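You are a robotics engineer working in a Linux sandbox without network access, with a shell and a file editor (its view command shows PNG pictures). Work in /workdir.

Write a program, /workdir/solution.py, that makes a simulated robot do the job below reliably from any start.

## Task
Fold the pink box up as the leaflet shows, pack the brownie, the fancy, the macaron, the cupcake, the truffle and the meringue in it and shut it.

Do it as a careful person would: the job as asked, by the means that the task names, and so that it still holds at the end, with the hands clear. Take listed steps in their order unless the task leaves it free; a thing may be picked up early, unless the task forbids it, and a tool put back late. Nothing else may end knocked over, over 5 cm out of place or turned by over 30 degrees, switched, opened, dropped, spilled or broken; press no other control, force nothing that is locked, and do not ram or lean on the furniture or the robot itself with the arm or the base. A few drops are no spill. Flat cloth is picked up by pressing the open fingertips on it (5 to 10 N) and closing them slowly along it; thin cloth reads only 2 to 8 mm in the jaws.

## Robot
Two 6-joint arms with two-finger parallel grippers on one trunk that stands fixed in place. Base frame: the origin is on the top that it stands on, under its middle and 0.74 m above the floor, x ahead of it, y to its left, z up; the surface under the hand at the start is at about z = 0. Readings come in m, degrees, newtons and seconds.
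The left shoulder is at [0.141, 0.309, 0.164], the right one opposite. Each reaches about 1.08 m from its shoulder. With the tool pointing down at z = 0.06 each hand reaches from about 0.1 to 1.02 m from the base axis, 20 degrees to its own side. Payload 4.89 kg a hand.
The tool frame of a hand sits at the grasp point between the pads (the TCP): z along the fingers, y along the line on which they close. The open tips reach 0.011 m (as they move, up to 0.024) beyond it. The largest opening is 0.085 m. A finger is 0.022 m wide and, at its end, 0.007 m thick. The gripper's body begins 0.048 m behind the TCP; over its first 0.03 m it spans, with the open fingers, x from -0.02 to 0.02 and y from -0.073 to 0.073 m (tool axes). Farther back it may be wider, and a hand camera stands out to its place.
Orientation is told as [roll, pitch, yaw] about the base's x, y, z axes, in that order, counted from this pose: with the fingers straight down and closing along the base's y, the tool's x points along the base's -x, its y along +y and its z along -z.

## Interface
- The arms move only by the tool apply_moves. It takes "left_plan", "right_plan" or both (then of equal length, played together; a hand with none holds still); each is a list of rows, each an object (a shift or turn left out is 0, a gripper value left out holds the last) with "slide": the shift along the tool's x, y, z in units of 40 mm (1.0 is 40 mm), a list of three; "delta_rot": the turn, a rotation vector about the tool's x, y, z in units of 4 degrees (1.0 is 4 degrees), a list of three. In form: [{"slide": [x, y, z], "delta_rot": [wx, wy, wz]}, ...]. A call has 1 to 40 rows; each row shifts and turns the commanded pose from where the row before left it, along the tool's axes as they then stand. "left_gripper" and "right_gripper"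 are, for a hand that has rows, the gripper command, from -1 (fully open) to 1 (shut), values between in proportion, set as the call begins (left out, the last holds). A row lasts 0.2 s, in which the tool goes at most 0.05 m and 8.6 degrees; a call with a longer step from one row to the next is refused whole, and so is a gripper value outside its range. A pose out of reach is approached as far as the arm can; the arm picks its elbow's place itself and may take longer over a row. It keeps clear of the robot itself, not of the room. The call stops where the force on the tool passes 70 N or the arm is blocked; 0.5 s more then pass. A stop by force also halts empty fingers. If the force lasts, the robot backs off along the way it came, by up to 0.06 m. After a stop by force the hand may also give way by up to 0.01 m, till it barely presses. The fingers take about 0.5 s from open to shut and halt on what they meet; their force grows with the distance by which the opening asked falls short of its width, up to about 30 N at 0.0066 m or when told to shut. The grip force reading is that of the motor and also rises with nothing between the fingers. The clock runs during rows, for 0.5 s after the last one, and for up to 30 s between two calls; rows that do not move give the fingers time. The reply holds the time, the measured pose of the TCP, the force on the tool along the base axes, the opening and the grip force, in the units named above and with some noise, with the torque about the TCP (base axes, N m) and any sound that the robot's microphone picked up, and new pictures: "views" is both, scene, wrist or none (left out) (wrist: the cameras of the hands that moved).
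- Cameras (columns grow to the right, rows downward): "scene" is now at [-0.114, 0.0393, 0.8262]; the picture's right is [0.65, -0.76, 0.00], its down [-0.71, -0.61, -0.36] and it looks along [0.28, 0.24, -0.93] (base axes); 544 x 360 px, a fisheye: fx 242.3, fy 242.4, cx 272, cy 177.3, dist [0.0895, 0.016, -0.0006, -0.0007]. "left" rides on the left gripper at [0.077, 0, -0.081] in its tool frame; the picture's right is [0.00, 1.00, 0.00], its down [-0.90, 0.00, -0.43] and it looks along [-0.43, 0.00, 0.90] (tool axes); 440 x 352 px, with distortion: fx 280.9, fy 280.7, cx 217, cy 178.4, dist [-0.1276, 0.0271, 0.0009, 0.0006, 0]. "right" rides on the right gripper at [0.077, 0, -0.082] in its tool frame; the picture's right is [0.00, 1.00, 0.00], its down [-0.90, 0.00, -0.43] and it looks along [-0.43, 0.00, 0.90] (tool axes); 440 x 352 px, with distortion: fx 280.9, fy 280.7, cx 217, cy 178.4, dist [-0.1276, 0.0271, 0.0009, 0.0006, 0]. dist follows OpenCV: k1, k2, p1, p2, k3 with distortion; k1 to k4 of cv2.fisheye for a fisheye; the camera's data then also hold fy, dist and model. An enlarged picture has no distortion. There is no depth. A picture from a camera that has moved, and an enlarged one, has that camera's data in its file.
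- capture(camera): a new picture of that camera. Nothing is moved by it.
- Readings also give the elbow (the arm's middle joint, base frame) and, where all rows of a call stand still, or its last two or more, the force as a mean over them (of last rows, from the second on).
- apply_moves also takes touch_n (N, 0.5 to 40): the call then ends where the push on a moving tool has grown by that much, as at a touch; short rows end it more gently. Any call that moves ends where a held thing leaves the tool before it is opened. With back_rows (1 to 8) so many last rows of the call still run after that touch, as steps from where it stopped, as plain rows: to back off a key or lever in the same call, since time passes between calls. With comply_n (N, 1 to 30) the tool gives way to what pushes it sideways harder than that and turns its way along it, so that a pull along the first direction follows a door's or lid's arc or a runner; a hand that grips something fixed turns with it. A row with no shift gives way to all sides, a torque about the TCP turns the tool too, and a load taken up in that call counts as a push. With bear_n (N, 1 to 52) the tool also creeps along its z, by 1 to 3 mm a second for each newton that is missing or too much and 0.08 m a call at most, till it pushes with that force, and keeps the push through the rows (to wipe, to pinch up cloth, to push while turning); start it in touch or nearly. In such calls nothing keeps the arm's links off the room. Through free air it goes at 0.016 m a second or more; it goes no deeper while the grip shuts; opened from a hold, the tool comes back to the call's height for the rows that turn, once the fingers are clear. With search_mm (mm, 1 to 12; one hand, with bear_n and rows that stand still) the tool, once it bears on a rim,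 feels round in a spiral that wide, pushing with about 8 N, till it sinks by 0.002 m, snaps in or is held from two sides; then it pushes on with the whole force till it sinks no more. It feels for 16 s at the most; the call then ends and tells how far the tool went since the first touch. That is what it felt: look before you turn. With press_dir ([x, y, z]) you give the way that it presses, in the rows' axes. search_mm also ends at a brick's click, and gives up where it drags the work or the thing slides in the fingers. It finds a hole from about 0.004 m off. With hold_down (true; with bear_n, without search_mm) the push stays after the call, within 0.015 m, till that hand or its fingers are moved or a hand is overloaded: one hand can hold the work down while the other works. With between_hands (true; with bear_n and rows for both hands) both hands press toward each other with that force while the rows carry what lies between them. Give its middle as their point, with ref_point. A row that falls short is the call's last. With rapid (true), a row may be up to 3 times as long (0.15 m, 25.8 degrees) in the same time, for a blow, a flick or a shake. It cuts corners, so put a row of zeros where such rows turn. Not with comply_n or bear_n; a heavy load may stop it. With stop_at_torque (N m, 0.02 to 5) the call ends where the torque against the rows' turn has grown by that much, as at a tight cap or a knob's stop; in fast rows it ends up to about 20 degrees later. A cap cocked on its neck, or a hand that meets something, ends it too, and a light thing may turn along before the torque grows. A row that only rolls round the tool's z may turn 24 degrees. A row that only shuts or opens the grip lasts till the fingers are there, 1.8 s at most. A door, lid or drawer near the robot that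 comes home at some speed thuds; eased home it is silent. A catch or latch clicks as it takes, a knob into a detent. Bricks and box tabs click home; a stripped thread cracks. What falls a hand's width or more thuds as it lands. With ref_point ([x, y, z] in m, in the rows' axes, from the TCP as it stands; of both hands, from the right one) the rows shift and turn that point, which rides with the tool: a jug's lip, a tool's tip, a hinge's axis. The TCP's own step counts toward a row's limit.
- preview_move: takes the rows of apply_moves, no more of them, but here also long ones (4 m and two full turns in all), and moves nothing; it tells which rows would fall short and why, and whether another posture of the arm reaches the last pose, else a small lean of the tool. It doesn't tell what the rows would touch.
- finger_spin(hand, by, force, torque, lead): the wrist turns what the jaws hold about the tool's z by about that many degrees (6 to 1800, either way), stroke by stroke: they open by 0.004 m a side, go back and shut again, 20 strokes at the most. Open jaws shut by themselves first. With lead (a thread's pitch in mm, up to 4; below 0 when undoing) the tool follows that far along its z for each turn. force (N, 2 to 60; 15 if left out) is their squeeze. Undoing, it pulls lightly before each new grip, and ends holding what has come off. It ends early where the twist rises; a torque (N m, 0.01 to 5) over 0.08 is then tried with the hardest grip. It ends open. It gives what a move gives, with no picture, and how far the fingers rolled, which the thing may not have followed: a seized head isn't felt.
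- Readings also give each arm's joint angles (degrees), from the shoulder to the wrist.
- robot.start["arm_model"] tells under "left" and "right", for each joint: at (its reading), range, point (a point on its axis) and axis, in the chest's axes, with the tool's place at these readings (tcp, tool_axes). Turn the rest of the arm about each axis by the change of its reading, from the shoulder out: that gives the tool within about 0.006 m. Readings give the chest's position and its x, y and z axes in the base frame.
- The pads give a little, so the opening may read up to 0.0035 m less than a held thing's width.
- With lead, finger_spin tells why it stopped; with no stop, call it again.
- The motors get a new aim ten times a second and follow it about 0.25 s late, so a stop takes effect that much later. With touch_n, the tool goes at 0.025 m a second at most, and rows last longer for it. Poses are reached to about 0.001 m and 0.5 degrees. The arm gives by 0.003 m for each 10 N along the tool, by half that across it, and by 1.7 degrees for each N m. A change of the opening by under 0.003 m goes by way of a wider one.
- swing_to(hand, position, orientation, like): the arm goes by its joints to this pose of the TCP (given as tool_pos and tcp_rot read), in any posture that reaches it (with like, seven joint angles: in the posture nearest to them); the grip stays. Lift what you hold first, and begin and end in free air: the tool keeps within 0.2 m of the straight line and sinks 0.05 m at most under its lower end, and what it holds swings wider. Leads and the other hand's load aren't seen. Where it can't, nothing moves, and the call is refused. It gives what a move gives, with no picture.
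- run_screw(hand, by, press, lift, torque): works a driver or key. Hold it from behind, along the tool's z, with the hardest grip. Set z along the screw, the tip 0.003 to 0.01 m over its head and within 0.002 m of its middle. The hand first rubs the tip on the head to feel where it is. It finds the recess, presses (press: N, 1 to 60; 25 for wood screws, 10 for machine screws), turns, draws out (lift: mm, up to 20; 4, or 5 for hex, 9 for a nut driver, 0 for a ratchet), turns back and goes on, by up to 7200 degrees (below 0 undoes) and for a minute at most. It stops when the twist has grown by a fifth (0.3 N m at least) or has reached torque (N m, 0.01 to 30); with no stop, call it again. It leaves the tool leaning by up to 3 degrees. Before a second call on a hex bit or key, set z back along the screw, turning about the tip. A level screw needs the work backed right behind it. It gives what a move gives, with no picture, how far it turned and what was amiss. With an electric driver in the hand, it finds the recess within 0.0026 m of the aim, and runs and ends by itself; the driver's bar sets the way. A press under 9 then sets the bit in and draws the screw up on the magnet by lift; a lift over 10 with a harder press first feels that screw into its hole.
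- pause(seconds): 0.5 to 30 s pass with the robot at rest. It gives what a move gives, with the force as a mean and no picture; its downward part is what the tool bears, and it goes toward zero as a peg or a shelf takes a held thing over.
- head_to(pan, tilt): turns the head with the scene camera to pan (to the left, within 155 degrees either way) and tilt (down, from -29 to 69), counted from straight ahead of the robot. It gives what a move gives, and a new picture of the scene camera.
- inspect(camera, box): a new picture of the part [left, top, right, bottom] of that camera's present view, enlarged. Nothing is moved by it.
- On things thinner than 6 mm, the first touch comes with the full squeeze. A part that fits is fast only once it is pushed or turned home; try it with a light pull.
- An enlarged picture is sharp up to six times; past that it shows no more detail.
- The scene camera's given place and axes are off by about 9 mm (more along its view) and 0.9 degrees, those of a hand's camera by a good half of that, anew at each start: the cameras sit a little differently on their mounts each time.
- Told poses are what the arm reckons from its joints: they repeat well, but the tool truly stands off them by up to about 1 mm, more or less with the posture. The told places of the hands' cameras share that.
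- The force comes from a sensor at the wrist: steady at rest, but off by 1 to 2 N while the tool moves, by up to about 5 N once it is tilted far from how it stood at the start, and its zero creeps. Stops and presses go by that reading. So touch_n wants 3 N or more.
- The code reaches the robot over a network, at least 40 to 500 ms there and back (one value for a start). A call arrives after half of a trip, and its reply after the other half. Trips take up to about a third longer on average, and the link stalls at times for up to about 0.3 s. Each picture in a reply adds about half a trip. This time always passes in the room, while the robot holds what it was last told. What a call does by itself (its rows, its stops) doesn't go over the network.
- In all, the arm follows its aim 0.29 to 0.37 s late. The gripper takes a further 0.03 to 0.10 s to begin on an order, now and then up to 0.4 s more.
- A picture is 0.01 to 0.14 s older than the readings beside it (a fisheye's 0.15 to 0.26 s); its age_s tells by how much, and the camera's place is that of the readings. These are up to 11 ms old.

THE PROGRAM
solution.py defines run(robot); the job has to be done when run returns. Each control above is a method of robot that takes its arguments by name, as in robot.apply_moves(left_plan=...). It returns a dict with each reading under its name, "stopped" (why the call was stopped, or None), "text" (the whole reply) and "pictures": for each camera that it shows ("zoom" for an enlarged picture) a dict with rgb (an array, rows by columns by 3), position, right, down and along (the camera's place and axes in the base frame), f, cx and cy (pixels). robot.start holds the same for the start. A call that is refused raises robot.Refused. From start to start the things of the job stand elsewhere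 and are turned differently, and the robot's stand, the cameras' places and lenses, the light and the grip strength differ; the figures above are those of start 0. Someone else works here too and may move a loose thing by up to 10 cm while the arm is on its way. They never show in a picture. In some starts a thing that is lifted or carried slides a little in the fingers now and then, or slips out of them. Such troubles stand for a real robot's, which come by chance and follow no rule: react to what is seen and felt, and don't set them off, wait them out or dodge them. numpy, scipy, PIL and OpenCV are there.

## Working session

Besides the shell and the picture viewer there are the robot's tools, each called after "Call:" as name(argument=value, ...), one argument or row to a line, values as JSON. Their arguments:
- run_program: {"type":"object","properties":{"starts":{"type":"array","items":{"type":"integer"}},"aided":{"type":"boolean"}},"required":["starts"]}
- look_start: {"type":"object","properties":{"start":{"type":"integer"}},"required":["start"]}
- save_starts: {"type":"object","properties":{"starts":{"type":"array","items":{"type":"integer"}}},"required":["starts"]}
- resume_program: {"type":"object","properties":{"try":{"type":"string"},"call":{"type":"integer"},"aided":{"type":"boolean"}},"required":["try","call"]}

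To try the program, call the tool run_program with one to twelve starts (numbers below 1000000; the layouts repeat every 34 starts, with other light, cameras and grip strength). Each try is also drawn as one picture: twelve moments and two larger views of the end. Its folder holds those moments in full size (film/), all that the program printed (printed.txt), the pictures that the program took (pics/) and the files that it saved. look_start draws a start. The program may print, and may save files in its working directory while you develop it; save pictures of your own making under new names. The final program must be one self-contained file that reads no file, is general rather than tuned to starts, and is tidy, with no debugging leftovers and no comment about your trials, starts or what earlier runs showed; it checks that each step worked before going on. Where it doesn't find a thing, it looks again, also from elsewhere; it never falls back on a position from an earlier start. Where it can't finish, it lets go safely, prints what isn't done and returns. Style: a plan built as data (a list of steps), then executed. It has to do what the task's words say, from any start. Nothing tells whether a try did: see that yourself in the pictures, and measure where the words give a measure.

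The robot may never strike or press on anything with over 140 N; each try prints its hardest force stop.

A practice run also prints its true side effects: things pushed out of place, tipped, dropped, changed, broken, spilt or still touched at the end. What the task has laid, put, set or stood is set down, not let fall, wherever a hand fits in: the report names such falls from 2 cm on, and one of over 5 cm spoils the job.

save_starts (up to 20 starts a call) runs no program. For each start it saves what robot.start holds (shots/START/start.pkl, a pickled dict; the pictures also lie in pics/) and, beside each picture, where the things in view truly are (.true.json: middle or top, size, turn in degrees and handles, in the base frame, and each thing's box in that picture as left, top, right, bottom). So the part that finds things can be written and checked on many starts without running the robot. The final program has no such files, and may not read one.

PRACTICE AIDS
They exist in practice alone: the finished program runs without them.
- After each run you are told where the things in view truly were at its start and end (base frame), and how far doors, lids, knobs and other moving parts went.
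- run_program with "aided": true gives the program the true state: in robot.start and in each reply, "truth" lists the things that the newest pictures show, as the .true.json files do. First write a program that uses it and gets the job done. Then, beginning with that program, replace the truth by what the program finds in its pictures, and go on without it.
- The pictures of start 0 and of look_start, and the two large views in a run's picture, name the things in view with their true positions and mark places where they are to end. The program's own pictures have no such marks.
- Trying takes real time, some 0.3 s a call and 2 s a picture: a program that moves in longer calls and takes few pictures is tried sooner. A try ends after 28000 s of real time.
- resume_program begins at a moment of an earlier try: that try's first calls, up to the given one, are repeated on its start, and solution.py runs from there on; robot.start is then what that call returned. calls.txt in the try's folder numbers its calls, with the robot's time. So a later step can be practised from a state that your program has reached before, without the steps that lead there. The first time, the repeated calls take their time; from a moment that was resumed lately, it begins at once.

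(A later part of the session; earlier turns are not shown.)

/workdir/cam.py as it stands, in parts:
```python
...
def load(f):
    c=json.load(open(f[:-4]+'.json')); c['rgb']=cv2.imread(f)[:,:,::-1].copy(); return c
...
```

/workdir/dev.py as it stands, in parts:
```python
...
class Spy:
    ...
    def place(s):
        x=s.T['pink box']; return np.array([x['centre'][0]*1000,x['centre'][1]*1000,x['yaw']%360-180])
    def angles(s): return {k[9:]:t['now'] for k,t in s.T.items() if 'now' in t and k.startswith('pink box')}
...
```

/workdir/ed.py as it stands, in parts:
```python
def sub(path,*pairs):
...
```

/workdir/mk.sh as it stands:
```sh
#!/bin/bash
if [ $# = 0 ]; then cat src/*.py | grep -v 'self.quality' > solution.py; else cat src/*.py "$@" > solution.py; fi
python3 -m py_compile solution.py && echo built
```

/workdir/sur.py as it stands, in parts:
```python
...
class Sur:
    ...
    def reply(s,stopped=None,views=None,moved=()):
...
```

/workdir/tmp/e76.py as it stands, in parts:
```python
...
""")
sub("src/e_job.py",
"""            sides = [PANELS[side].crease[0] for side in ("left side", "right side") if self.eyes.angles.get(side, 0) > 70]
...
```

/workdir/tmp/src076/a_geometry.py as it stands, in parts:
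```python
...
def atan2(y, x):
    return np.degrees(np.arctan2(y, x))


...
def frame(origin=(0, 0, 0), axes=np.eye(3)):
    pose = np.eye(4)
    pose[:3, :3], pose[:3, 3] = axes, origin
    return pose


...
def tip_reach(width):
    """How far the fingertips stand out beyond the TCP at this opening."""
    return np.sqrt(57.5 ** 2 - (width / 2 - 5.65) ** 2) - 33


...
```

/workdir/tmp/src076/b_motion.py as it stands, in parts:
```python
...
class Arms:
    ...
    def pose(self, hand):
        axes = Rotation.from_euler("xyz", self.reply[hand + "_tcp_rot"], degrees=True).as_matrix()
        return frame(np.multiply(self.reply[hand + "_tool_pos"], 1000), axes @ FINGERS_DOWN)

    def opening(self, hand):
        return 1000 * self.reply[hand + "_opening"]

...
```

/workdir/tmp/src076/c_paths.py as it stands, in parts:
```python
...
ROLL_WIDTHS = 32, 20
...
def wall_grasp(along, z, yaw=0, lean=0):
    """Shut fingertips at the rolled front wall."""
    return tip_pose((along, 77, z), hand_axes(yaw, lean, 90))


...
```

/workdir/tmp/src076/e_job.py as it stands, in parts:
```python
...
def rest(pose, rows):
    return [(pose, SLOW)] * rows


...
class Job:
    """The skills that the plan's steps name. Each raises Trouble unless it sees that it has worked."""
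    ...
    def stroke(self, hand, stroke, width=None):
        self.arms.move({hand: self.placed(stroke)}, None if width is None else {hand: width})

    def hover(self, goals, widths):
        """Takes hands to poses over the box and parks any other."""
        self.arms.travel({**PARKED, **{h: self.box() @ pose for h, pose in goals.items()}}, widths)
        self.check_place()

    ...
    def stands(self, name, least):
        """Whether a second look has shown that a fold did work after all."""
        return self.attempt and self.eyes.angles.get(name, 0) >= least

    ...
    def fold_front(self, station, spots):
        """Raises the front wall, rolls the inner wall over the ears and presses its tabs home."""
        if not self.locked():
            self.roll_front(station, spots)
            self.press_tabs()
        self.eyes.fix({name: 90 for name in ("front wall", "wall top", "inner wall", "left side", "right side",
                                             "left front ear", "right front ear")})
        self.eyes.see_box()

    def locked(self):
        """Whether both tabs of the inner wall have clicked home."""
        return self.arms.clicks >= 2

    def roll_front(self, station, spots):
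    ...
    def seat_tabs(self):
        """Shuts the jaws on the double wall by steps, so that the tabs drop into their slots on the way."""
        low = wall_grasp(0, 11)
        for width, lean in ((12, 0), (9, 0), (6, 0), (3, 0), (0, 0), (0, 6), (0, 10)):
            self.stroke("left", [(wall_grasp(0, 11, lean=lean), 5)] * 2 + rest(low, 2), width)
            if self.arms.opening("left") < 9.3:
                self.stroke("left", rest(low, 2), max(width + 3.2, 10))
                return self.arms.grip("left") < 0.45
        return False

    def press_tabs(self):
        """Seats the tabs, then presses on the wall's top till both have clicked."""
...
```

View /workdir/runs/076_start112/film.png

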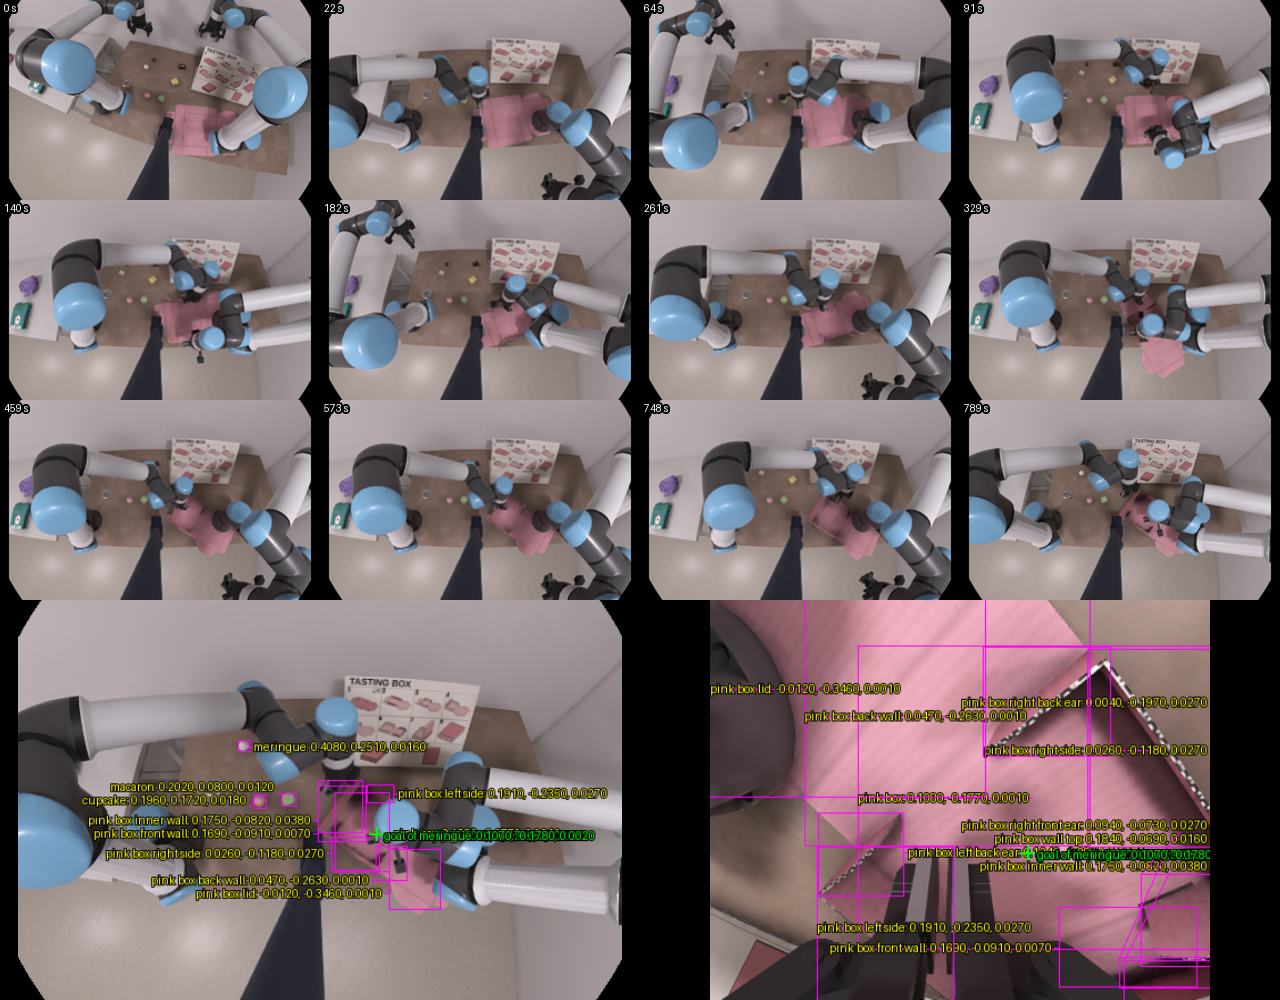

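```bash
cd /workdir && python3 - <<'EOF'
import pickle
for n in (41,42,43,44,45,46,47,48,49,50):
    d=pickle.load(open(f'runs/076_start112/look{n:03d}.pkl','rb'))
    print(n,d['tag'],round(d['t']),d['place'].round(1),{k:v for k,v in d['angles'].items() if k in('front wall','wall top','inner wall','left front ear','right front ear','left side','right side')})
d=pickle.load(open(f'runs/076_start112/look044.pkl','rb'))
print(d['truth']['pink box inner wall'])
for r in (102,103,106,111):
  for n in range(44,52):
    d=pickle.load(open(f'runs/076_start{r}/look{n:03d}.pkl','rb'))
    if 'inner wall' in d['fixed']: print(r,n,{k:v for k,v in d['angles'].items() if k in('front wall','wall top','inner wall')}); break
EOF
sed -n 308,375p runs/076_start112/calls.txt | awk '{printf "%s:%s:%s ", $1,$2,substr($4,1,2)}'; ls -la runs/076_start112 | grep -v look
```

```text
41 box 366 [ 108. -182.  -35.] {'left side': 89.9, 'right side': 89.8, 'right front ear': 90.9, 'left front ear': 91.8, 'inner wall': 0.6, 'wall top': -0.1, 'front wall': 0.2}
42 box 384 [ 107. -182.  -35.] {'left side': 89.9, 'right side': 89.7, 'right front ear': 90.9, 'left front ear': 91.8, 'inner wall': 11.6, 'wall top': 1.0, 'front wall': 42.0}
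43 survey 476 [ 108. -182.  -35.] {'left side': 90.3, 'right side': 90.1, 'right front ear': 89.6, 'left front ear': 89.6, 'inner wall': 104.8, 'wall top': 73.6, 'front wall': 89.6}
44 box 476 [ 108. -182.  -35.] {'left side': 90.3, 'right side': 90.1, 'right front ear': 89.6, 'left front ear': 89.6, 'inner wall': 104.8, 'wall top': 73.6, 'front wall': 89.6}
45 box 490 [ 108. -182.  -35.] {'left side': 90.3, 'right side': 90.1, 'right front ear': 89.6, 'left front ear': 89.6, 'inner wall': 104.8, 'wall top': 73.6, 'front wall': 89.6}
46 box 508 [ 108. -182.  -35.] {'left side': 90.3, 'right side': 90.1, 'right front ear': 89.6, 'left front ear': 89.6, 'inner wall': 104.9, 'wall top': 73.2, 'front wall': 89.6}
47 survey 595 [ 109. -181.  -35.] {'left side': 90.3, 'right side': 90.1, 'right front ear': 89.6, 'left front ear': 89.6, 'inner wall': 103.0, 'wall top': 73.7, 'front wall': 89.5}
48 box 595 [ 109. -181.  -35.] {'left side': 90.3, 'right side': 90.1, 'right front ear': 89.6, 'left front ear': 89.6, 'inner wall': 103.0, 'wall top': 73.7, 'front wall': 89.5}
49 box 609 [ 109. -181.  -35.] {'left side': 90.3, 'right side': 90.1, 'right front ear': 89.6, 'left front ear': 89.6, 'inner wall': 103.0, 'wall top': 73.7, 'front wall': 89.5}
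50 box 627 [ 109. -181.  -35.] {'left side': 90.3, 'right side': 90.1, 'right front ear': 89.6, 'left front ear': 89.6, 'inner wall': 103.2, 'wall top': 73.3, 'front wall': 89.5}
{'name': 'pink box inner wall', 'centre': [0.151, -0.122, 0.029], 'handles': [[0.151, -0.122, 0.011]], 'moves': 'turns', 'axis': [0.82, -0.58, 0.0], 'pivot': [0.152, -0.121, 0.054], 'now': 104.8, 'shut_open': [90.0, 0.0]}
102 45 {'front wall': 89.5, 'wall top': 88.7, 'inner wall': 90.5}
103 45 {'inner wall': 90.9, 'wall top': 88.3, 'front wall': 89.5}
106 49 {'inner wall': 90.5, 'wall top': 88.7, 'front wall': 89.5}
111 47 {'inner wall': 90.3, 'wall top': 88.9, 'front wall': 89.5}
308:391.4:ap 309:392.4:ap 310:392.6:pr 311:395.9:ap 312:399.8:ap 313:402.1:ap 314:403.9:ap 315:405.6:ap 316:407.1:ap 317:408.2:pa 318:409.2:pa 319:410.3:pa 320:411.6:ap 321:413.3:ap 322:414.2:ap 323:415.2:ap 324:416.3:ap 325:418.4:ap 326:420.1:ap 327:421.6:ap 328:422.7:ap 329:423.8:pa 330:424.9:pa 331:425.9:pa 332:427.3:ap 333:429.0:ap 334:429.9:ap 335:430.8:ap 336:431.9:ap 337:434.0:ap 338:435.8:ap 339:437.3:ap 340:438.4:ap 341:439.4:pa 342:440.5:pa 343:441.6:pa 344:442.9:ap 345:444.6:ap 346:445.6:ap 347:446.5:ap 348:447.6:ap 349:449.7:ap 350:451.4:ap 351:452.9:ap 352:454.6:ap 353:456.1:ap 354:457.2:pa 355:458.3:pa 356:459.4:pa 357:460.7:ap 358:462.4:ap 359:463.3:ap 360:464.2:ap 361:465.3:ap 362:467.6:ap 363:469.0:ap 364:470.1:ap 365:470.3:pr 366:476.4:ap 367:476.5:in 368:476.6:in 369:478.7:in 370:482.2:pr 371:487.7:ap 372:487.7:in 373:488.9:pa 374:488.9:ca 375:490.1:pa total 48084
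drwxr-xr-x   4 agent agent    4096 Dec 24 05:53 .
drwxr-xr-x 189 agent agent    4096 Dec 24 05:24 ..
-rw-r--r--   1 agent agent   12145 Jan  1  1970 calls.txt
drwxr-xr-x   2 agent agent    4096 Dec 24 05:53 film
-rw-r--r--   1 agent agent 1346397 Jan  1  1970 film.png
drwxr-xr-x   2 agent agent   12288 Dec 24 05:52 pics
-rw-r--r--   1 agent agent    1523 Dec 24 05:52 printed.txt
-rw-r--r--   1 agent agent   92976 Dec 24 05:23 solution.py
```

```bash
cd /workdir && cat > e20.py <<'EOF'

def run(robot):
    R=Spy(robot); job=Job(R); A=job.arms
    box=A.pose('left')@np.linalg.inv(wall_grasp(0,66))
    job.eyes.place=np.array([box[0,3],box[1,3],atan2(box[1,0],box[0,0])])
    R.capture(camera='left'); R.capture(camera='scene')
    print('est',job.eyes.place,'true',R.place(),box[2,3])
    for dy in (0,3,-3):
        print('dy',dy)
        at=lambda z: frame((0,dy,0))@wall_grasp(0,z)
        job.stroke('left',[(at(62),5)]*2,0)
        for z in (55,53,51,49.5,48):
            job.stroke('left',[(at(z),3)],0)
            a=R.angles(); print('   z',z,round(A.pose('left')[2,3]-tip_reach(0),1),a['front wall'],a['wall top'],a['inner wall'],A.reply['left_moment'])
            if job.locked(): break
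        job.stroke('left',[(at(62),5)],0)
        if job.locked(): break
EOF
./mk.sh dev.py e20.py
```

```text
built
```

Call:
resume_program(
  try="076_start112",
  call=320,
  aided=true,
)

```text
start 112: the program ran to its end; ended at 434 s after 23 calls; force stops 0; side effects: none; picture: runs/077_start112/film.png
truly, at the start (base frame, m): pink box middle [0.072, -0.18, 0.001], turned -170.0 degrees; brownie middle [0.48, 0.008, 0.011], turned -73.0 degrees; pink box inside top [0.072, -0.181, 0.002], turned -170.0 degrees; fancy middle [0.344, 0.028, 0.012], turned -136.0 degrees; macaron middle [0.202, 0.08, 0.012], turned 119.0 degrees; cupcake middle [0.196, 0.172, 0.018], turned 35.0 degrees; truffle middle [0.478, 0.221, 0.013], turned -1.0 degrees; meringue middle [0.408, 0.251, 0.016], turned -32.0 degrees; leaflet middle [0.421, -0.3, 0.133], turned -90.0 degrees; plug middle [0.25, 0.34, 0.014], turned -168.0 degrees; pink box left side middle [0.197, -0.158, 0.001], turned to 0.0 degrees (shut 90.0, open 0.0)
truly, at the end (base frame, m): pink box middle [0.108, -0.183, 0.001], turned 145.0 degrees; pink box inside top [0.107, -0.184, 0.002], turned 145.0 degrees; macaron middle [0.202, 0.08, 0.012], turned 119.0 degrees; cupcake middle [0.196, 0.172, 0.018], turned 35.0 degrees; pink box wall top middle [0.153, -0.119, 0.054], turned to 73.8 degrees (shut 90.0, open 0.0); pink box inner wall middle [0.151, -0.122, 0.029], turned to 104.0 degrees (shut 90.0, open 0.0); pink box front wall middle [0.154, -0.117, 0.027], turned to 89.6 degrees (shut 90.0, open 0.0); pink box left side middle [0.19, -0.241, 0.027], turned to 90.3 degrees (shut 90.0, open 0.0); pink box right side middle [0.025, -0.124, 0.027], turned to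 90.1 degrees (shut 90.0, open 0.0); pink box left back ear middle [0.124, -0.287, 0.027], turned to 91.1 degrees (shut 90.0, open 0.0); pink box right back ear middle [0.004, -0.203, 0.027], turned to 90.9 degrees (shut 90.0, open 0.0); pink box back wall middle [0.047, -0.269, 0.001], turned to 0.0 degrees (shut 90.0, open 0.0); pink box lid middle [-0.012, -0.352, 0.001], turned to -0.0 degrees (shut 90.0, open 0.0); leaflet middle [0.421, -0.3, 0.133], turned -90.0 degrees; pink box right lid wing middle [-0.11, -0.288, 0.001], turned to 0.1 degrees (shut 90.0, open 0.0); pink box lid flap middle [-0.068, -0.433, 0.001], turned to 0.0 degrees (shut 90.0, open 0.0)
truly, parts that move: pink box left side turns from 90 (shut) to 0 (open) degrees: 0 at the start, 0 to 163.1 on the way, 90.3 at the end; pink box right side turns from 90 (shut) to 0 (open) degrees: 0 at the start, 0 to 163.4 on the way, 90.1 at the end; pink box right back ear turns from 90 (shut) to 0 (open) degrees: 0 at the start, -79.8 to 157.7 on the way, 90.9 at the end; pink box right front ear turns from 90 (shut) to 0 (open) degrees: -0 at the start, -77.9 to 157.9 on the way, 89.6 at the end; pink box right lid wing turns from 90 (shut) to 0 (open) degrees: 0 at the start, 0 to 0.1 on the way, 0.1 at the end; pink box left front ear turns from 90 (shut) to 0 (open) degrees: -0 at the start, -76.8 to 158.3 on the way, 89.6 at the end; pink box inner wall turns from 90 (shut) to 0 (open) degrees: -0 at the start, -0 to 104.6 on the way, 104 at the end; pink box wall top turns from 90 (shut) to 0 (open) degrees: -0 at the start, -0.8 to 102 on the way, 73.8 at the end
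est [ 108.9 -182.6  -35.1] true [ 108. -182.  -35.] -0.621739749853802
dy 0
413 L2 o0.0 g31.5 F[-1,0,0] B[ 108. -182. -35.] t0 wt=74 iw=105 fw=90 ls=90 rs=90 lbe=91 rbe=91
414 L3 o0.0 g31.1 F[0,1,0] B[ 108. -182. -35.] t0
   z 55 54.8 89.6 73.7 104.6 [-0.03, -0.08, -0.01]
415 L1 o0.0 g31.2 F[0,1,4] B[ 108. -182. -35.] t0
   z 53 54.5 89.6 73.6 104.6 [0.08, 0.02, -0.02]
416 L1 o0.0 g33.0 F[-1,2,9] B[ 108. -182. -35.] t0
   z 51 54.3 89.6 73.7 104.5 [0.09, 0.02, 0.0]
417 L1 o0.0 g33.4 F[-1,3,12] B[ 108. -182. -35.] t0
   z 49.5 54.2 89.6 73.8 104.4 [0.15, 0.08, -0.03]
418 L1 o0.0 g32.3 F[-1,4,15] B[ 108. -182. -35.] t0
   z 48 54.2 89.7 73.9 104.3 [0.03, 0.1, -0.01]
419 L3 o0.0 g31.4 F[0,0,-1] B[ 108. -182. -35.] t0
dy 3
420 L2 o0.0 g31.5 F[0,0,0] B[ 108. -182. -35.] t0
422 L3 o0.0 g31.7 F[0,0,0] B[ 108. -182. -35.] t0
   z 55 55.1 89.6 73.7 104.4 [-0.03, -0.07, -0.01]
423 L1 o0.0 g31.3 F[-1,1,4] B[ 108. -182. -35.] t0
   z 53 54.6 89.6 73.7 104.4 [-0.01, -0.01, -0.02]
424 L1 o0.0 g30.9 F[-1,2,7] B[ 108. -182. -35.] t0
   z 51 54.0 89.6 73.7 104.4 [0.02, 0.0, -0.01]
424 L1 o0.0 g31.0 F[-1,2,10] B[ 108. -182. -35.] t0
   z 49.5 53.9 89.6 73.8 104.3 [0.07, 0.09, -0.02]
425 L1 o0.0 g30.9 F[-2,3,14] B[ 108. -182. -35.] t0
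   z 48 53.7 89.7 73.8 104.2 [0.1, 0.08, -0.02]
427 L3 o0.0 g30.9 F[0,0,-1] B[ 108. -182. -35.] t0
dy -3
428 L3 o0.0 g31.1 F[0,0,0] B[ 108. -182. -35.] t0
429 L3 o0.0 g31.2 F[0,0,0] B[ 108. -182. -35.] t0
   z 55 55.1 89.6 73.7 104.2 [0.02, 0.03, -0.02]
430 L1 o0.0 g30.9 F[0,0,4] B[ 108. -182. -35.] t0
   z 53 54.5 89.6 73.8 104.2 [0.06, 0.01, 0.0]
431 L1 o0.0 g30.9 F[-1,1,7] B[ 108. -182. -35.] t0
   z 51 54.2 89.6 73.8 104.2 [0.11, -0.04, 0.01]
432 L1 o0.0 g31.1 F[-1,2,10] B[ 108. -183. -35.] t0
   z 49.5 54.1 89.6 73.8 104.1 [0.1, 0.04, 0.01]
433 L1 o0.0 g30.7 F[-2,3,14] B[ 108. -183. -35.] t0
   z 48 53.6 89.6 74.0 103.9 [0.16, 0.01, 0.0]
434 L3 o0.0 g31.3 F[-1,0,-1] B[ 108. -183. -35.] t0
```

```bash
cd /workdir && sed -i 's/for z in (55,53,51,49.5,48):/for z in (51,48,46.5,45,43.5,42,40,38):/; s/for dy in (0,3,-3)/for dy in (0,)/' e20.py && ./mk.sh dev.py e20.py; grep -h -B3 -A1 "click" runs/04[1-9]*/printed.txt runs/05[0-6]*/printed.txt | cut -c1-120 | head -60
```

```text
built
head pan, tilt: [32.1, 61.9] ['stopped', 'text', 'time_s', 'left_tool_pos', 'left_tcp_rot', 'left_wrist_force', 'left_me
208 L4 o16 F[-1,-1,-1] R o0 F[0,0,0] B[ 107. -204. -25.] t0 wt=81 iw=98 fw=90 rbe=79 rs=91 ls=90 lbe=77
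209 L2 o0 F[0,-1,-1] R o0 F[0,0,0] B[ 107. -204. -25.] t0 wt=81 iw=98 fw=90 rbe=79 rs=91 ls=90 lbe=77
  !! ['heard: click, click']
211 L3 o0 F[-1,0,3] R o0 F[0,0,0] B[ 107. -204. -25.] t0 wt=88 iw=91 fw=90 rbe=79 rs=91 ls=90 lbe=77
--
393 L20 o6.4 g23.9 F[0,-1,4] B[ 106. -197. -26.] t0 iw=105 wt=75
  !! ['stops so far: 1, the hardest at 70 N']
395 L4 o16.5 g0.1 F[1,0,0] B[ 106. -196. -26.] t0 iw=103
  !! ['heard: click, click', 'stops so far: 1, the hardest at 70 N']
397 L8 o0.0 g24.6 F[0,1,0] B[ 106. -196. -26.] t0 wt=89 iw=91
--
539 L29 o6.5 g41.9 F[1,0,1] B[ 150. -220. -26.] t0 iw=107
  !! ['stops so far: 1, the hardest at 70 N']
541 L4 o16.1 g0.0 F[0,-1,0] B[ 150. -220. -26.] t0 iw=105
  !! ['heard: click, click', 'stops so far: 1, the hardest at 70 N']
544 L8 o0.0 g33.0 F[1,0,0] B[ 147. -230. -26.] t0 wt=91 iw=88
--
333 L10 o32.5 g0.8 F[1,1,3] B[ 108. -181. -35.] t0 iw=44 wt=102 lfe=90
338 L16 o6.4 g33.9 F[1,0,0] B[ 108. -181. -35.] t0 iw=106 wt=74 rfe=90
339 L4 o16.0 g0.2 F[1,0,-1] B[ 108. -181. -35.] t0 wt=78 iw=101 fw=90
  !! ['heard: click, click']
341 L5 o0.0 g24.1 F[0,2,7] B[ 108. -181. -35.] t0 wt=88 iw=91
--
423 L1 o6.5 g41.7 F[0,0,1] B[ 107. -181. -35.] t0
425 L2 o6.5 g41.5 F[0,-1,-5] B[ 107. -180. -35.] t2 iw=108 wt=73
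428 L6 o38.9 g4.8 F[3,-1,8] B[ 108. -182. -35.] t3 iw=67 fw=50 wt=52
Could not raise and lock the front wall: the tabs did not click home.
435 L1 o48.0 g1.2 F[1,1,5] B[ 102. -191. -35.] t3 fw=38 wt=56 lfe=88
--
505 L16 o13.7 g41.9 F[-8,-1,28] B[ 88. -208. -35.] t2 iw=132 fw=-0 wt=2
509 L17 o13.7 g41.7 F[-9,-1,28] B[ 88. -208. -35.] t2 fw=2 wt=-0
514 L17 o13.7 g42.0 F[-6,-1,27] B[ 88. -208. -35.] t2
Could not raise and lock the front wall: the tabs did not click home.
517 L1 o25.9 g0.0 F[0,0,1] B[ 82. -220. -34.] t2 iw=78 wt=15 fw=12 ls=92 lbe=94
--
632 L1 o0.0 g33.6 F[1,0,1] B[ 107. -183. -35.] t2
633 L2 o0.0 g33.5 F[1,-1,0] B[ 107. -183. -35.] t2
636 L6 o31.9 g0.1 F[1,0,2] B[ 107. -183. -35.] t2 fw=8 wt=23
Could not raise and lock the front wall: the tabs did not click home.
637 L1 o36.0 g0.0 F[1,0,1] B[ 107. -183. -35.] t2 iw=75
--
739 L1 o0.0 g33.9 F[1,0,1] B[ 107. -183. -35.] t2
741 L2 o0.0 g34.2 F[1,0,0] B[ 107. -183. -35.] t2
743 L6 o31.9 g0.2 F[1,0,1] B[ 107. -183. -35.] t2 fw=7 iw=77
Could not raise and lock the front wall: the tabs did not click home.
745 L1 o36.0 g0.0 F[1,-1,1] B[ 107. -183. -35.] t2 iw=76
--
387 L3 o6.5 g13.4 F[0,0,0] B[ 108. -182. -35.] t0 89.6 84.7 95.8
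388 L3 o9.1 g0.1 F[1,0,0] B[ 109. -182. -35.] t0 89.5 85.1 94.1
390 L3 o9.1 g0.1 F[1,0,0] B[ 109. -182. -35.] t0 89.5 85.1 94.1
  !! ['heard: click, click']
392 L5 o0.0 g31.6 F[-1,1,6] B[ 109. -182. -35.] t0 89.5 88.6 90.6
--
 see B[  77. -185.   11.] t0 lbe=93
 see B[  91. -185.  -22.] t0 rbe=92 rs=91
 see B[  94. -182.  -35.] t0 iw=12 wt=1 fw=42
  !! ['heard: click, click']
392 L5 o0.0 g19.9 F[-1,1,8] B[ 94. -183. -35.] t0 wt=88 iw=91 fw=90 rfe=90 lfe=90
--
```

Call:
resume_program(
  try="076_start112",
  call=320,
  aided=true,
)

```text
start 112: the program ran to its end; ended at 423 s after 12 calls; force stops 0; side effects: none; picture: runs/078_start112/film.png
truly, at the start (base frame, m): pink box middle [0.072, -0.18, 0.001], turned -170.0 degrees; brownie middle [0.48, 0.008, 0.011], turned -73.0 degrees; pink box inside top [0.072, -0.181, 0.002], turned -170.0 degrees; fancy middle [0.344, 0.028, 0.012], turned -136.0 degrees; macaron middle [0.202, 0.08, 0.012], turned 119.0 degrees; cupcake middle [0.196, 0.172, 0.018], turned 35.0 degrees; truffle middle [0.478, 0.221, 0.013], turned -1.0 degrees; meringue middle [0.408, 0.251, 0.016], turned -32.0 degrees; leaflet middle [0.421, -0.3, 0.133], turned -90.0 degrees; plug middle [0.25, 0.34, 0.014], turned -168.0 degrees; pink box left side middle [0.197, -0.158, 0.001], turned to 0.0 degrees (shut 90.0, open 0.0)
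truly, at the end (base frame, m): pink box middle [0.108, -0.182, 0.001], turned 145.0 degrees; pink box inside top [0.107, -0.183, 0.002], turned 145.0 degrees; macaron middle [0.202, 0.08, 0.012], turned 119.0 degrees; cupcake middle [0.196, 0.172, 0.018], turned 35.0 degrees; pink box wall top middle [0.152, -0.119, 0.054], turned to 73.8 degrees (shut 90.0, open 0.0); pink box inner wall middle [0.151, -0.122, 0.029], turned to 104.2 degrees (shut 90.0, open 0.0); pink box front wall middle [0.154, -0.117, 0.027], turned to 89.6 degrees (shut 90.0, open 0.0); pink box left side middle [0.19, -0.24, 0.027], turned to 90.3 degrees (shut 90.0, open 0.0); pink box right side middle [0.025, -0.124, 0.027], turned to 90.1 degrees (shut 90.0, open 0.0); pink box left back ear middle [0.124, -0.287, 0.027], turned to 91.1 degrees (shut 90.0, open 0.0); pink box right back ear middle [0.004, -0.203, 0.027], turned to 90.9 degrees (shut 90.0, open 0.0); pink box back wall middle [0.047, -0.269, 0.001], turned to -0.0 degrees (shut 90.0, open 0.0); pink box lid middle [-0.012, -0.352, 0.001], turned to 0.0 degrees (shut 90.0, open 0.0); leaflet middle [0.421, -0.3, 0.133], turned -90.0 degrees; pink box right lid wing middle [-0.11, -0.288, 0.001], turned to 0.1 degrees (shut 90.0, open 0.0); pink box lid flap middle [-0.068, -0.432, 0.001], turned to 0.0 degrees (shut 90.0, open 0.0)
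truly, parts that move: pink box left side turns from 90 (shut) to 0 (open) degrees: 0 at the start, 0 to 90.3 on the way, 90.3 at the end; pink box wall top turns from 90 (shut) to 0 (open) degrees: 73.7 at the start, 73.7 to 74.1 on the way, 73.8 at the end; pink box inner wall turns from 90 (shut) to 0 (open) degrees: 104.6 at the start, 104 to 104.6 on the way, 104.2 at the end; pink box front wall turns from 90 (shut) to 0 (open) degrees: 89.6 at the start, 89.6 to 90 on the way, 89.6 at the end; pink box right side turns from 90 (shut) to 0 (open) degrees: 90.1 at the start, 90.1 to 90.1 on the way, 90.1 at the end; pink box right back ear turns from 90 (shut) to 0 (open) degrees: 90.9 at the start, 90.9 to 90.9 on the way, 90.9 at the end; pink box back wall turns from 90 (shut) to 0 (open) degrees: 0 at the start, 0 to 0 on the way, -0 at the end; pink box lid turns from 90 (shut) to 0 (open) degrees: -0 at the start, -0 to -0 on the way, 0 at the end
est [ 108.9 -182.6  -35.1] true [ 108. -182.  -35.] -0.621739749853802
dy 0
413 L2 o0.0 g31.5 F[0,0,0] B[ 108. -182. -35.] t0 wt=74 iw=105 fw=90 ls=90 rs=90 lbe=91 rbe=91
414 L4 o0.0 g32.9 F[-2,2,8] B[ 108. -182. -35.] t0
   z 51 54.3 89.6 73.7 104.6 [0.01, -0.03, -0.02]
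416 L1 o0.0 g33.0 F[-2,5,17] B[ 108. -182. -35.] t0
   z 48 54.1 89.8 73.8 104.4 [0.11, 0.06, -0.02]
416 L1 o0.0 g33.0 F[-2,5,20] B[ 108. -182. -35.] t0
   z 46.5 54.0 89.9 73.8 104.4 [0.14, 0.06, 0.0]
417 L1 o0.0 g32.6 F[-2,4,22] B[ 108. -182. -35.] t0
   z 45 54.0 89.6 74.1 104.1 [0.03, 0.08, 0.0]
418 L1 o0.0 g32.3 F[-3,5,27] B[ 108. -182. -35.] t0
   z 43.5 53.9 89.8 74.0 104.1 [0.11, 0.1, -0.01]
419 L1 o0.0 g32.7 F[-3,5,30] B[ 108. -182. -35.] t0
   z 42 53.9 89.8 74.1 104.0 [0.14, 0.09, 0.0]
420 L1 o0.0 g33.0 F[-4,6,35] B[ 108. -183. -35.] t0
   z 40 53.9 89.9 74.1 104.0 [0.17, 0.13, -0.01]
421 L1 o0.0 g32.8 F[-4,7,40] B[ 108. -183. -35.] t0
   z 38 53.8 90.0 74.1 104.0 [0.21, 0.17, -0.01]
423 L5 o0.0 g30.5 F[-1,0,0] B[ 108. -182. -35.] t0
```

```bash
cd /workdir && cat > e21.py <<'EOF'

def run(robot):
    R=Spy(robot); job=Job(R); A=job.arms
    box=A.pose('left')@np.linalg.inv(wall_grasp(0,66))
    job.eyes.place=np.array([box[0,3],box[1,3],atan2(box[1,0],box[0,0])])
    R.capture(camera='left'); R.capture(camera='scene')
    def st(t): a=R.angles(); print('   ',t,a['front wall'],a['wall top'],a['inner wall'])
    above,low=wall_grasp(0,75),wall_grasp(0,11)
    job.stroke("left", rest(above, 2) + [(wall_grasp(0, 11), 16)], ROLL_WIDTHS[0])
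    for width, lean in ((12, 0), (9, 0), (6, 0), (3, 0), (0, 0), (0, 6), (0, 10)):
        job.stroke("left", [(wall_grasp(0, 11, lean=lean), 5)] * 2 + rest(low, 2), width); st((width,lean))
        if A.opening('left')<7.2: break
    job.stroke("left", rest(low, 2), 10); st('open'); 
    job.stroke("left", [(wall_grasp(0, 66), 20)])
    for z in (51,49.5,48):
        job.stroke('left',[(wall_grasp(0,z),3)],0); st(z)
        if job.locked(): break
    job.stroke("left", [(above, 20)])
EOF
./mk.sh dev.py e21.py; grep -h -B7 -A1 "click" runs/054*/printed.txt | cut -c1-120 | head -40
```

```text
built
380 L3 o8.4 g0.0 F[1,0,0] B[ 109. -182. -35.] t0 89.5 84.1 95.1
381 L3 o8.4 g0.1 F[1,0,0] B[ 109. -182. -35.] t0 89.5 84.1 95.1
383 L3 o6.5 g5.9 F[1,0,0] B[ 108. -182. -35.] t0 89.6 84.8 95.7
385 L3 o6.5 g6.1 F[1,0,0] B[ 108. -182. -35.] t0 89.6 84.8 95.7
387 L3 o6.5 g13.4 F[0,0,0] B[ 108. -182. -35.] t0 89.6 84.7 95.8
388 L3 o9.1 g0.1 F[1,0,0] B[ 109. -182. -35.] t0 89.5 85.1 94.1
390 L3 o9.1 g0.1 F[1,0,0] B[ 109. -182. -35.] t0 89.5 85.1 94.1
  !! ['heard: click, click']
392 L5 o0.0 g31.6 F[-1,1,6] B[ 109. -182. -35.] t0 89.5 88.6 90.6
```

Call:
resume_program(
  try="076_start112",
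  call=320,
  aided=true,
)

```text
start 112: the program ran to its end; ended at 425 s after 11 calls; force stops 0; side effects: none; picture: runs/079_start112/film.png
truly, at the start (base frame, m): pink box middle [0.072, -0.18, 0.001], turned -170.0 degrees; brownie middle [0.48, 0.008, 0.011], turned -73.0 degrees; pink box inside top [0.072, -0.181, 0.002], turned -170.0 degrees; fancy middle [0.344, 0.028, 0.012], turned -136.0 degrees; macaron middle [0.202, 0.08, 0.012], turned 119.0 degrees; cupcake middle [0.196, 0.172, 0.018], turned 35.0 degrees; truffle middle [0.478, 0.221, 0.013], turned -1.0 degrees; meringue middle [0.408, 0.251, 0.016], turned -32.0 degrees; leaflet middle [0.421, -0.3, 0.133], turned -90.0 degrees; plug middle [0.25, 0.34, 0.014], turned -168.0 degrees; pink box left side middle [0.197, -0.158, 0.001], turned to 0.0 degrees (shut 90.0, open 0.0)
truly, at the end (base frame, m): pink box middle [0.108, -0.182, 0.001], turned 145.0 degrees; pink box inside top [0.107, -0.183, 0.002], turned 145.0 degrees; macaron middle [0.202, 0.08, 0.012], turned 119.0 degrees; cupcake middle [0.196, 0.172, 0.018], turned 35.0 degrees; pink box wall top middle [0.152, -0.118, 0.053], turned to 88.5 degrees (shut 90.0, open 0.0); pink box inner wall middle [0.151, -0.121, 0.028], turned to 90.7 degrees (shut 90.0, open 0.0); pink box front wall middle [0.154, -0.116, 0.027], turned to 89.5 degrees (shut 90.0, open 0.0); pink box left side middle [0.19, -0.24, 0.027], turned to 90.3 degrees (shut 90.0, open 0.0); pink box right side middle [0.025, -0.123, 0.027], turned to 89.5 degrees (shut 90.0, open 0.0); pink box left back ear middle [0.123, -0.286, 0.027], turned to 91.0 degrees (shut 90.0, open 0.0); pink box right back ear middle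 [0.004, -0.202, 0.027], turned to 90.8 degrees (shut 90.0, open 0.0); pink box back wall middle [0.047, -0.268, 0.001], turned to -0.0 degrees (shut 90.0, open 0.0); pink box lid middle [-0.012, -0.352, 0.001], turned to 0.0 degrees (shut 90.0, open 0.0); leaflet middle [0.421, -0.3, 0.133], turned -90.0 degrees; pink box right lid wing middle [-0.11, -0.287, 0.001], turned to 0.1 degrees (shut 90.0, open 0.0); pink box lid flap middle [-0.068, -0.432, 0.001], turned to 0.0 degrees (shut 90.0, open 0.0)
truly, parts that move: pink box left side turns from 90 (shut) to 0 (open) degrees: 0 at the start, 0 to 90.3 on the way, 90.3 at the end; pink box wall top turns from 90 (shut) to 0 (open) degrees: 73.7 at the start, 73.7 to 88.5 on the way, 88.5 at the end; pink box inner wall turns from 90 (shut) to 0 (open) degrees: 104.6 at the start, 90.7 to 104.6 on the way, 90.7 at the end; pink box front wall turns from 90 (shut) to 0 (open) degrees: 89.6 at the start, 89.5 to 89.6 on the way, 89.5 at the end; pink box right side turns from 90 (shut) to 0 (open) degrees: 90.1 at the start, 89.5 to 90.1 on the way, 89.5 at the end; pink box right back ear turns from 90 (shut) to 0 (open) degrees: 90.9 at the start, 90.8 to 90.9 on the way, 90.8 at the end; pink box back wall turns from 90 (shut) to 0 (open) degrees: 0 at the start, 0 to 0 on the way, -0 at the end; pink box lid turns from 90 (shut) to 0 (open) degrees: -0 at the start, -0 to -0 on the way, 0 at the end
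414 L6 o32.3 g0.1 F[0,0,0] B[ 108. -182. -35.] t0 iw=105 fw=90 wt=74 ls=90 rs=90 lbe=91 rbe=91
416 L4 o12.5 g0.0 F[0,0,-1] B[ 108. -182. -35.] t0
    (12, 0) 89.6 73.7 104.6
417 L4 o8.8 g0.2 F[0,0,0] B[ 108. -182. -35.] t0
    (9, 0) 89.6 73.7 104.6
  !! ['stopped in row 4 (left hand): the held thing left the tool; the comman']
419 L4 o6.4 g3.5 F[0,0,0] B[ 107. -183. -35.] t0 iw=101 wt=80
420 L1 o6.4 g3.2 F[0,0,0] B[ 107. -182. -35.] t0
    (6, 0) 89.6 79.8 100.6
421 L2 o9.9 g0.1 F[0,0,-1] B[ 108. -182. -35.] t0 iw=99
    open 89.5 80.2 98.9
422 L3 o9.9 g0.1 F[0,0,0] B[ 108. -182. -35.] t0
  !! ['heard: click, click']
424 L5 o0.0 g32.6 F[-1,1,6] B[ 108. -182. -35.] t0 wt=88 iw=91
    51 89.5 88.5 90.7
425 L2 o0.0 g33.0 F[0,0,0] B[ 108. -182. -35.] t0
```

```bash
cd /workdir && python3 - <<'EOF'
from ed import sub
sub("src/e_job.py",
"""            if self.arms.opening("left") < 9.3:
                self.stroke("left", rest(low, 2), max(width + 3.2, 10))
""",
"""            if self.arms.opening("left") < 7.2:
                self.stroke("left", rest(low, 2), 10)
""",
"""            self.roll_front(station, spots)
            self.press_tabs()
""",
"""            if self.stands("front wall", 80):
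                self.hover({"left": wall_grasp(0, 85)}, {"left": ROLL_WIDTHS[0]})
                self.stroke("left", [(wall_grasp(0, 11), 16)])
            else:
                self.roll_front(station, spots)
            self.press_tabs()
""")
EOF
cat e18.py; for d in runs/072*/ runs/074*/; do echo $d; cut -c1-330 $d/printed.txt | grep -v '#' | head -8; done | head -90
```

```text
def run(robot):
    R=Spy(robot,True); job=Job(R); A=job.arms; E=job.eyes; job.survey(); R.show=lambda r,k:None
    def close(w):
        for s in (9,3.1,0): A.set_jaws('left',w+s)
        return np.mean([R.pause(seconds=.5)['left_grasp_force'] for _ in range(2)])
    for name,D in (('brownie',1.7),('cupcake',2.9)):
        if name not in R.T: continue
        def where():
            R.capture(camera='left'); t=R.T[name]; return np.array([t['centre'][0]*1000,t['centre'][1]*1000,t['yaw']])
        for _ in range(3):
            p=E.sweets[name]=where(); g=job.best_grip(name); pose=job.grasp_pose(g,p,g.yaw)
            A.travel({**PARKED,'left':raised(pose,70)},{'left':g.width+18}); A.move({'left':[(raised(pose,42),10)]*3})
            if norm(where()-p)<2: break
        for axis in (0,1):
            if axis:
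                gs=[Grip(g.yaw+a,l,SWEETS[name].length) for a in (90,-90) for l in (0,12,-12,25,-25,40,-40)]; p=where()
                poses=np.array([job.grasp_pose(x,p,x.yaw) for x in gs]); room=job.room_to_reach(poses,60); i=np.argmax(np.minimum(room,25)-[abs(x.lean)/10 for x in gs])
                if room[i]<10: break
                g,pose=gs[i],poses[i]; A.travel({'left':raised(pose,70)},{'left':g.width+18})
            A.move({'left':[(pose,10)]}); out=[]
            for d,n in ((D,24),(D+1,25)):
                fs=[]
                for i in range(n):
                    fs.append(close(g.width-d)); out.append(f'{fs[-1]:.1f}'.lstrip('0'))
                    if len(fs)>1 and max(fs[-2:])<(.15 if d==D else .4): break
                    if i%6==0 and d==D:
                        A.move({'left':[(raised(pose,18),6)]}); R.pause(seconds=20); where(); out[-1]+=f"(s{18-R.T[name]['foot_top_z'][0]*1000:.0f})"
                        A.move({'left':[(raised(pose,18-R.T[name]['foot_top_z'][0]*1000),6)]}); A.set_jaws('left',g.width+8); A.move({'left':[(pose,6)]})
                out.append('|')
                if len(fs)<n: break
            print(name[:2],g.lean,*out)
            A.move({'left':rest(pose,2)+[(raised(pose,70),20)]},{'left':g.width+18})
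runs/072_start46/
strength 35.5
br 0 0 1.1 .1 | .7 .1
cu 0 105 .5 .6 .3 .3 .5 .7 .7 .6 .8 .5 .3 .1 | .9 1.7 2.1 .9 .9 1.1 1.5 .6
runs/072_start52/
strength 35.5
br 12 0 2.4 1.5 1.2 .7 .4 .4 .1 | 1.1 .1
cu 0 120 2.3 .9 1.8 1.2 1.7 .4 1.0 .7 .9 .3 .2 | .8 1.2 .7 1.6 .8 .7 1.2 .6
runs/072_start68/
strength 19.6
br -12 0 1.6 1.5 .8 1.0 1.1 1.6 1.4 1.7 1.2 1.9 1.0 1.2 1.1 1.6 .6 .9 .6 .6
cu -12 15 1.1 .3 .5 .9 .6 .8 1.1 .6 .7 .3 1.4 .7 .6 .8 .8 .1 | 1.1 .8 .8 .6 1.5 1.2 .4 1.5
runs/072_start69/
strength 26.9
br 0 0 2.1 2.1 1.0 .3 | 1.3 1.1 1.0 .7 1.0 1.1 .4 .3
cu 0 15 .8 .3 1.0 .6 .8 .8 1.1 2.2 .6 .5 .8 .4 .7 .4 .7 .4 .5 .8
runs/072_start70/
strength 19.5
br 0 0 1.8 1.6 .7 1.1 .8 1.1 1.2 1.0 .6 .9 .8 .9 .7 1.4 1.1 1.1 .6 1.2
cu 0 45 .9 1.1 .9 .4 .4 .9 .6 .4 .3 .8 .5 .4 .8 .8 .7 .8 .9 .3
runs/072_start71/
strength 35.5
br 0 0 2.1 1.1 1.1 .8 .9 .8 1.1 .8 .9 1.2 .8 1.0 .5 1.3 1.1 .8 .9 1.0
cu 0 105 1.0 .7 .2 .5 .6 .1 | 1.2 .9 .1
runs/072_start72/
strength 22.5
br 0 0 1.1 .9 1.1 1.2 .6 1.0 .9 1.2 1.3 1.4 1.1 1.1 1.0 .6 1.2 1.1 1.1 .8
cu 0 105 1.4 .6 1.1 .9 .6 .4 .6 .3 .5 .6 .5 .8 .4 .7 .7 .4 .4 .8
runs/072_start73/
strength 16.3
br 0 0 1.5 1.1 1.4 1.4 1.2 .4 .7 1.2 .8 1.1 1.4 1.2 1.0 1.0 1.6 .7 .8 1.0
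cu 0 90 .8 .7 1.8 .8 1.4 1.1 1.2 1.5 .9 1.6 .5 .6 .3 1.1 1.0 1.1 1.1 1.4
runs/072_start74/
strength 23.0
br -12 0 1.6 1.2 1.1 .8 1.2 1.3 1.1 1.6 .6 .8 1.5 1.1 1.1 .6 1.4 1.0 .8 .7
cu 0 15 .5 .8 .5 .6 .7 .7 1.1 .3 .9 .6 1.4 1.1 .3 .1 | 1.8 1.8 1.4 2.2 1.4 1.5 1.4 1.4
runs/072_start75/
strength 30.6
br 0 0 2.8 2.2 .7 .3 | 1.2 2.1 1.1 .6 2.2 1.1 .9 2.8
cu 0 0 1.9 1.1 1.1 1.1 1.6 1.0 .8 2.7 .9 2.8 .9 1.5 .7 1.0 .8 .6 2.8 1.8
runs/072_start76/
strength 35.4
br 12 0 1.4 .1 | .9 1.0 .5 .9 1.2 .9 1.0 1.0
cu -30 0 1.6 2.0 1.1 .3 | 1.2 .5 .6 .5 .3 .4 .6 .3
runs/072_start77/
strength 24.4
br 0 0 1.0 1.0 2.7 1.1 1.4 3.0 1.1 1.0 1.9 .6 3.5 1.3 .9 2.2 1.6 1.2 2.2 1.5
cu 0 0 1.5 3.0 1.1 1.1 1.1 3.0 1.2 1.4 3.4 .9 .9 2.7 1.1 1.1 2.8 1.4 1.4 1.1
runs/074_start46/
br 0 1.3(s0) .1 .1 |
br 0 1.1(s7) .5 .9 1.2 1.0 1.0 1.4(s18) 1.1 1.2 .6 .9 1.0 .9(s5) 1.1 1.1 1.0 .9 .9 .9(s3) 1.0 .3 1.2 1.4 1.3 | 1.6 .4 1.2 .9 .9 1.4 1.4 1.4 1.4 1.4 1.1 1.1 1.2 1.4 1.1 1.5 1.6 .9 1.0 1.4 .6 .7 .9 .8 .6 |
cu 0 .5(s0) .5 .4 1.1 .6 .6 .8(s0) .6 .5 .9 .9 .9 .7(s1) .4 .8 .3 .2 1.0 .8(s0) .6 .5 .5 .9 .8 | 1.2 .6 1.7 1.8 .5 .9 1.8 1.1 .9 .9 1.5 1.1 .8 2.5 1.5 1.0 .2 1.4 1.4 1.1 .6 .8 1.0 1.7 1.0 |
cu 0 .6(s0) .6 .7 .5 .6 .8 .7(s1) .8 .5 1.1 .8 .6 .5(s0) .6 .3 .8 .8 .9 .7(s0) .8 .9 .6 1.1 1.2 | 1.4 .8 2.0 1.4 1.2 2.2 1.6 .6 1.1 1.1 .8 .8 .9 1.5 .6 1.1 .6 .9 1.6 1.1 .9 1.1 1.5 .5 1.4 |
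runs/074_start52/
br 12 .9(s0) .2 .6 .1 .1 |
br 0 1.4(s0) 1.1 1.1 1.4 1.2 .7 1.6(s0) 1.1 1.4 1.1 1.1 .7 1.2(s0) 1.1 1.3 1.0 1.1 .9 .7(s2) 1.1 1.2 1.1 1.1 .9 | 1.7 1.1 1.6 1.5 .9 1.6 1.3 1.4 .8 2.0 1.1 .8 1.6 1.6 1.2 1.9 1.4 1.7 1.8 .8 1.0 1.1 .9 .3 1.2 |
cu 0 1.5(s0) 1.0 2.0 .9 1.5 1.6 1.6(s0) .9 .8 1.8 1.4 1.6 1.5(s0) 1.3 .8 .8 1.0 1.8 .8(s0) .9 1.4 1.6 1.2 1.4 | 2.1 2.3 1.9 1.4 .9 1.5 1.4 1.8 1.4 1.2 1.5 1.6 .7 1.4 .4 1.4 1.6 .8 .8 .4 1.4 .6 1.5 1.7 1.2 |
cu 0 1.8(s0) .8 .9 .7 1.8 1.3 .8(s0) 1.2 1.5 .8 .2 1.5 1.5(s0) .7 1.4 1.6 1.1 .4 1.6(s1) 1.7 1.4 1.0 1.0 .3 | .4 1.5 1.4 1.1 .2 1.4 .8 .4 1.7 1.4 .8 1.9 1.5 .9 .8 .6 1.9 1.4 1.1 .8 1.5 .8 1.5 1.5 1.4 |
runs/074_start71/
br 0 .8(s1) .7 .1 .1 |
br 0 1.4(s0) 1.5 1.3 1.4 1.6 1.1 .9(s0) .9 .7 1.1 1.0 .9 .9(s0) 1.3 .6 1.2 .5 1.0 1.0(s0) .9 1.1 .9 .8 .9 | 1.0 .9 1.0 1.4 .7 .9 1.1 .9 1.3 1.6 1.3 1.2 1.0 1.5 .9 .8 .9 1.2 1.3 .5 1.0 .9 1.1 1.1 .8 |
cu 0 .3(s0) .3 .5 .8 .4 .2 .2(s21) .1 .1 |
cu 0 1.1(s0) .8 .6 .3 .8 .6 .7(s0) .2 .8 .7 .7 .5 .2(s0) .5 1.2 .8 .7 .6 .6(s0) .9 .6 .9 .5 1.2 | .5 .5 .6 .9 .6 .9 .6 .6 .9 .6 .7 .5 .6 .4 .2 .5 .6 .4 .8 1.0 .7 .5 .4 .7 .6 |
runs/074_start76/
br 12 1.5(s0) .2 .1 .1 |
br -12 .8(s5) 1.1 1.5 .7 .9 1.2 1.2(s0) 1.2 1.6 1.3 1.1 1.1 1.4(s0) .8 .9 1.2 .9 .8 .9(s18) 1.0 1.1 .6 1.4 1.2 | 1.4 1.1 .8 1.4 .9 .9 .9 1.2 1.1 1.2 .8 1.4 1.2 1.1 1.4 1.2 1.1 1.0 1.4 1.1 .6 1.3 1.1 1.4 .9 |
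cu -30 .8(s0) .2 .6 .4 .3 .2 .4(s0) .2 .3 .1 .7 .4 .5(s-1) .3 .3 .1 .4 .6 .5(s0) .3 .4 .3 .8 .5 | .6 1.9 1.6 1.6 .8 .9 .3 .7 .3 .3 |
```

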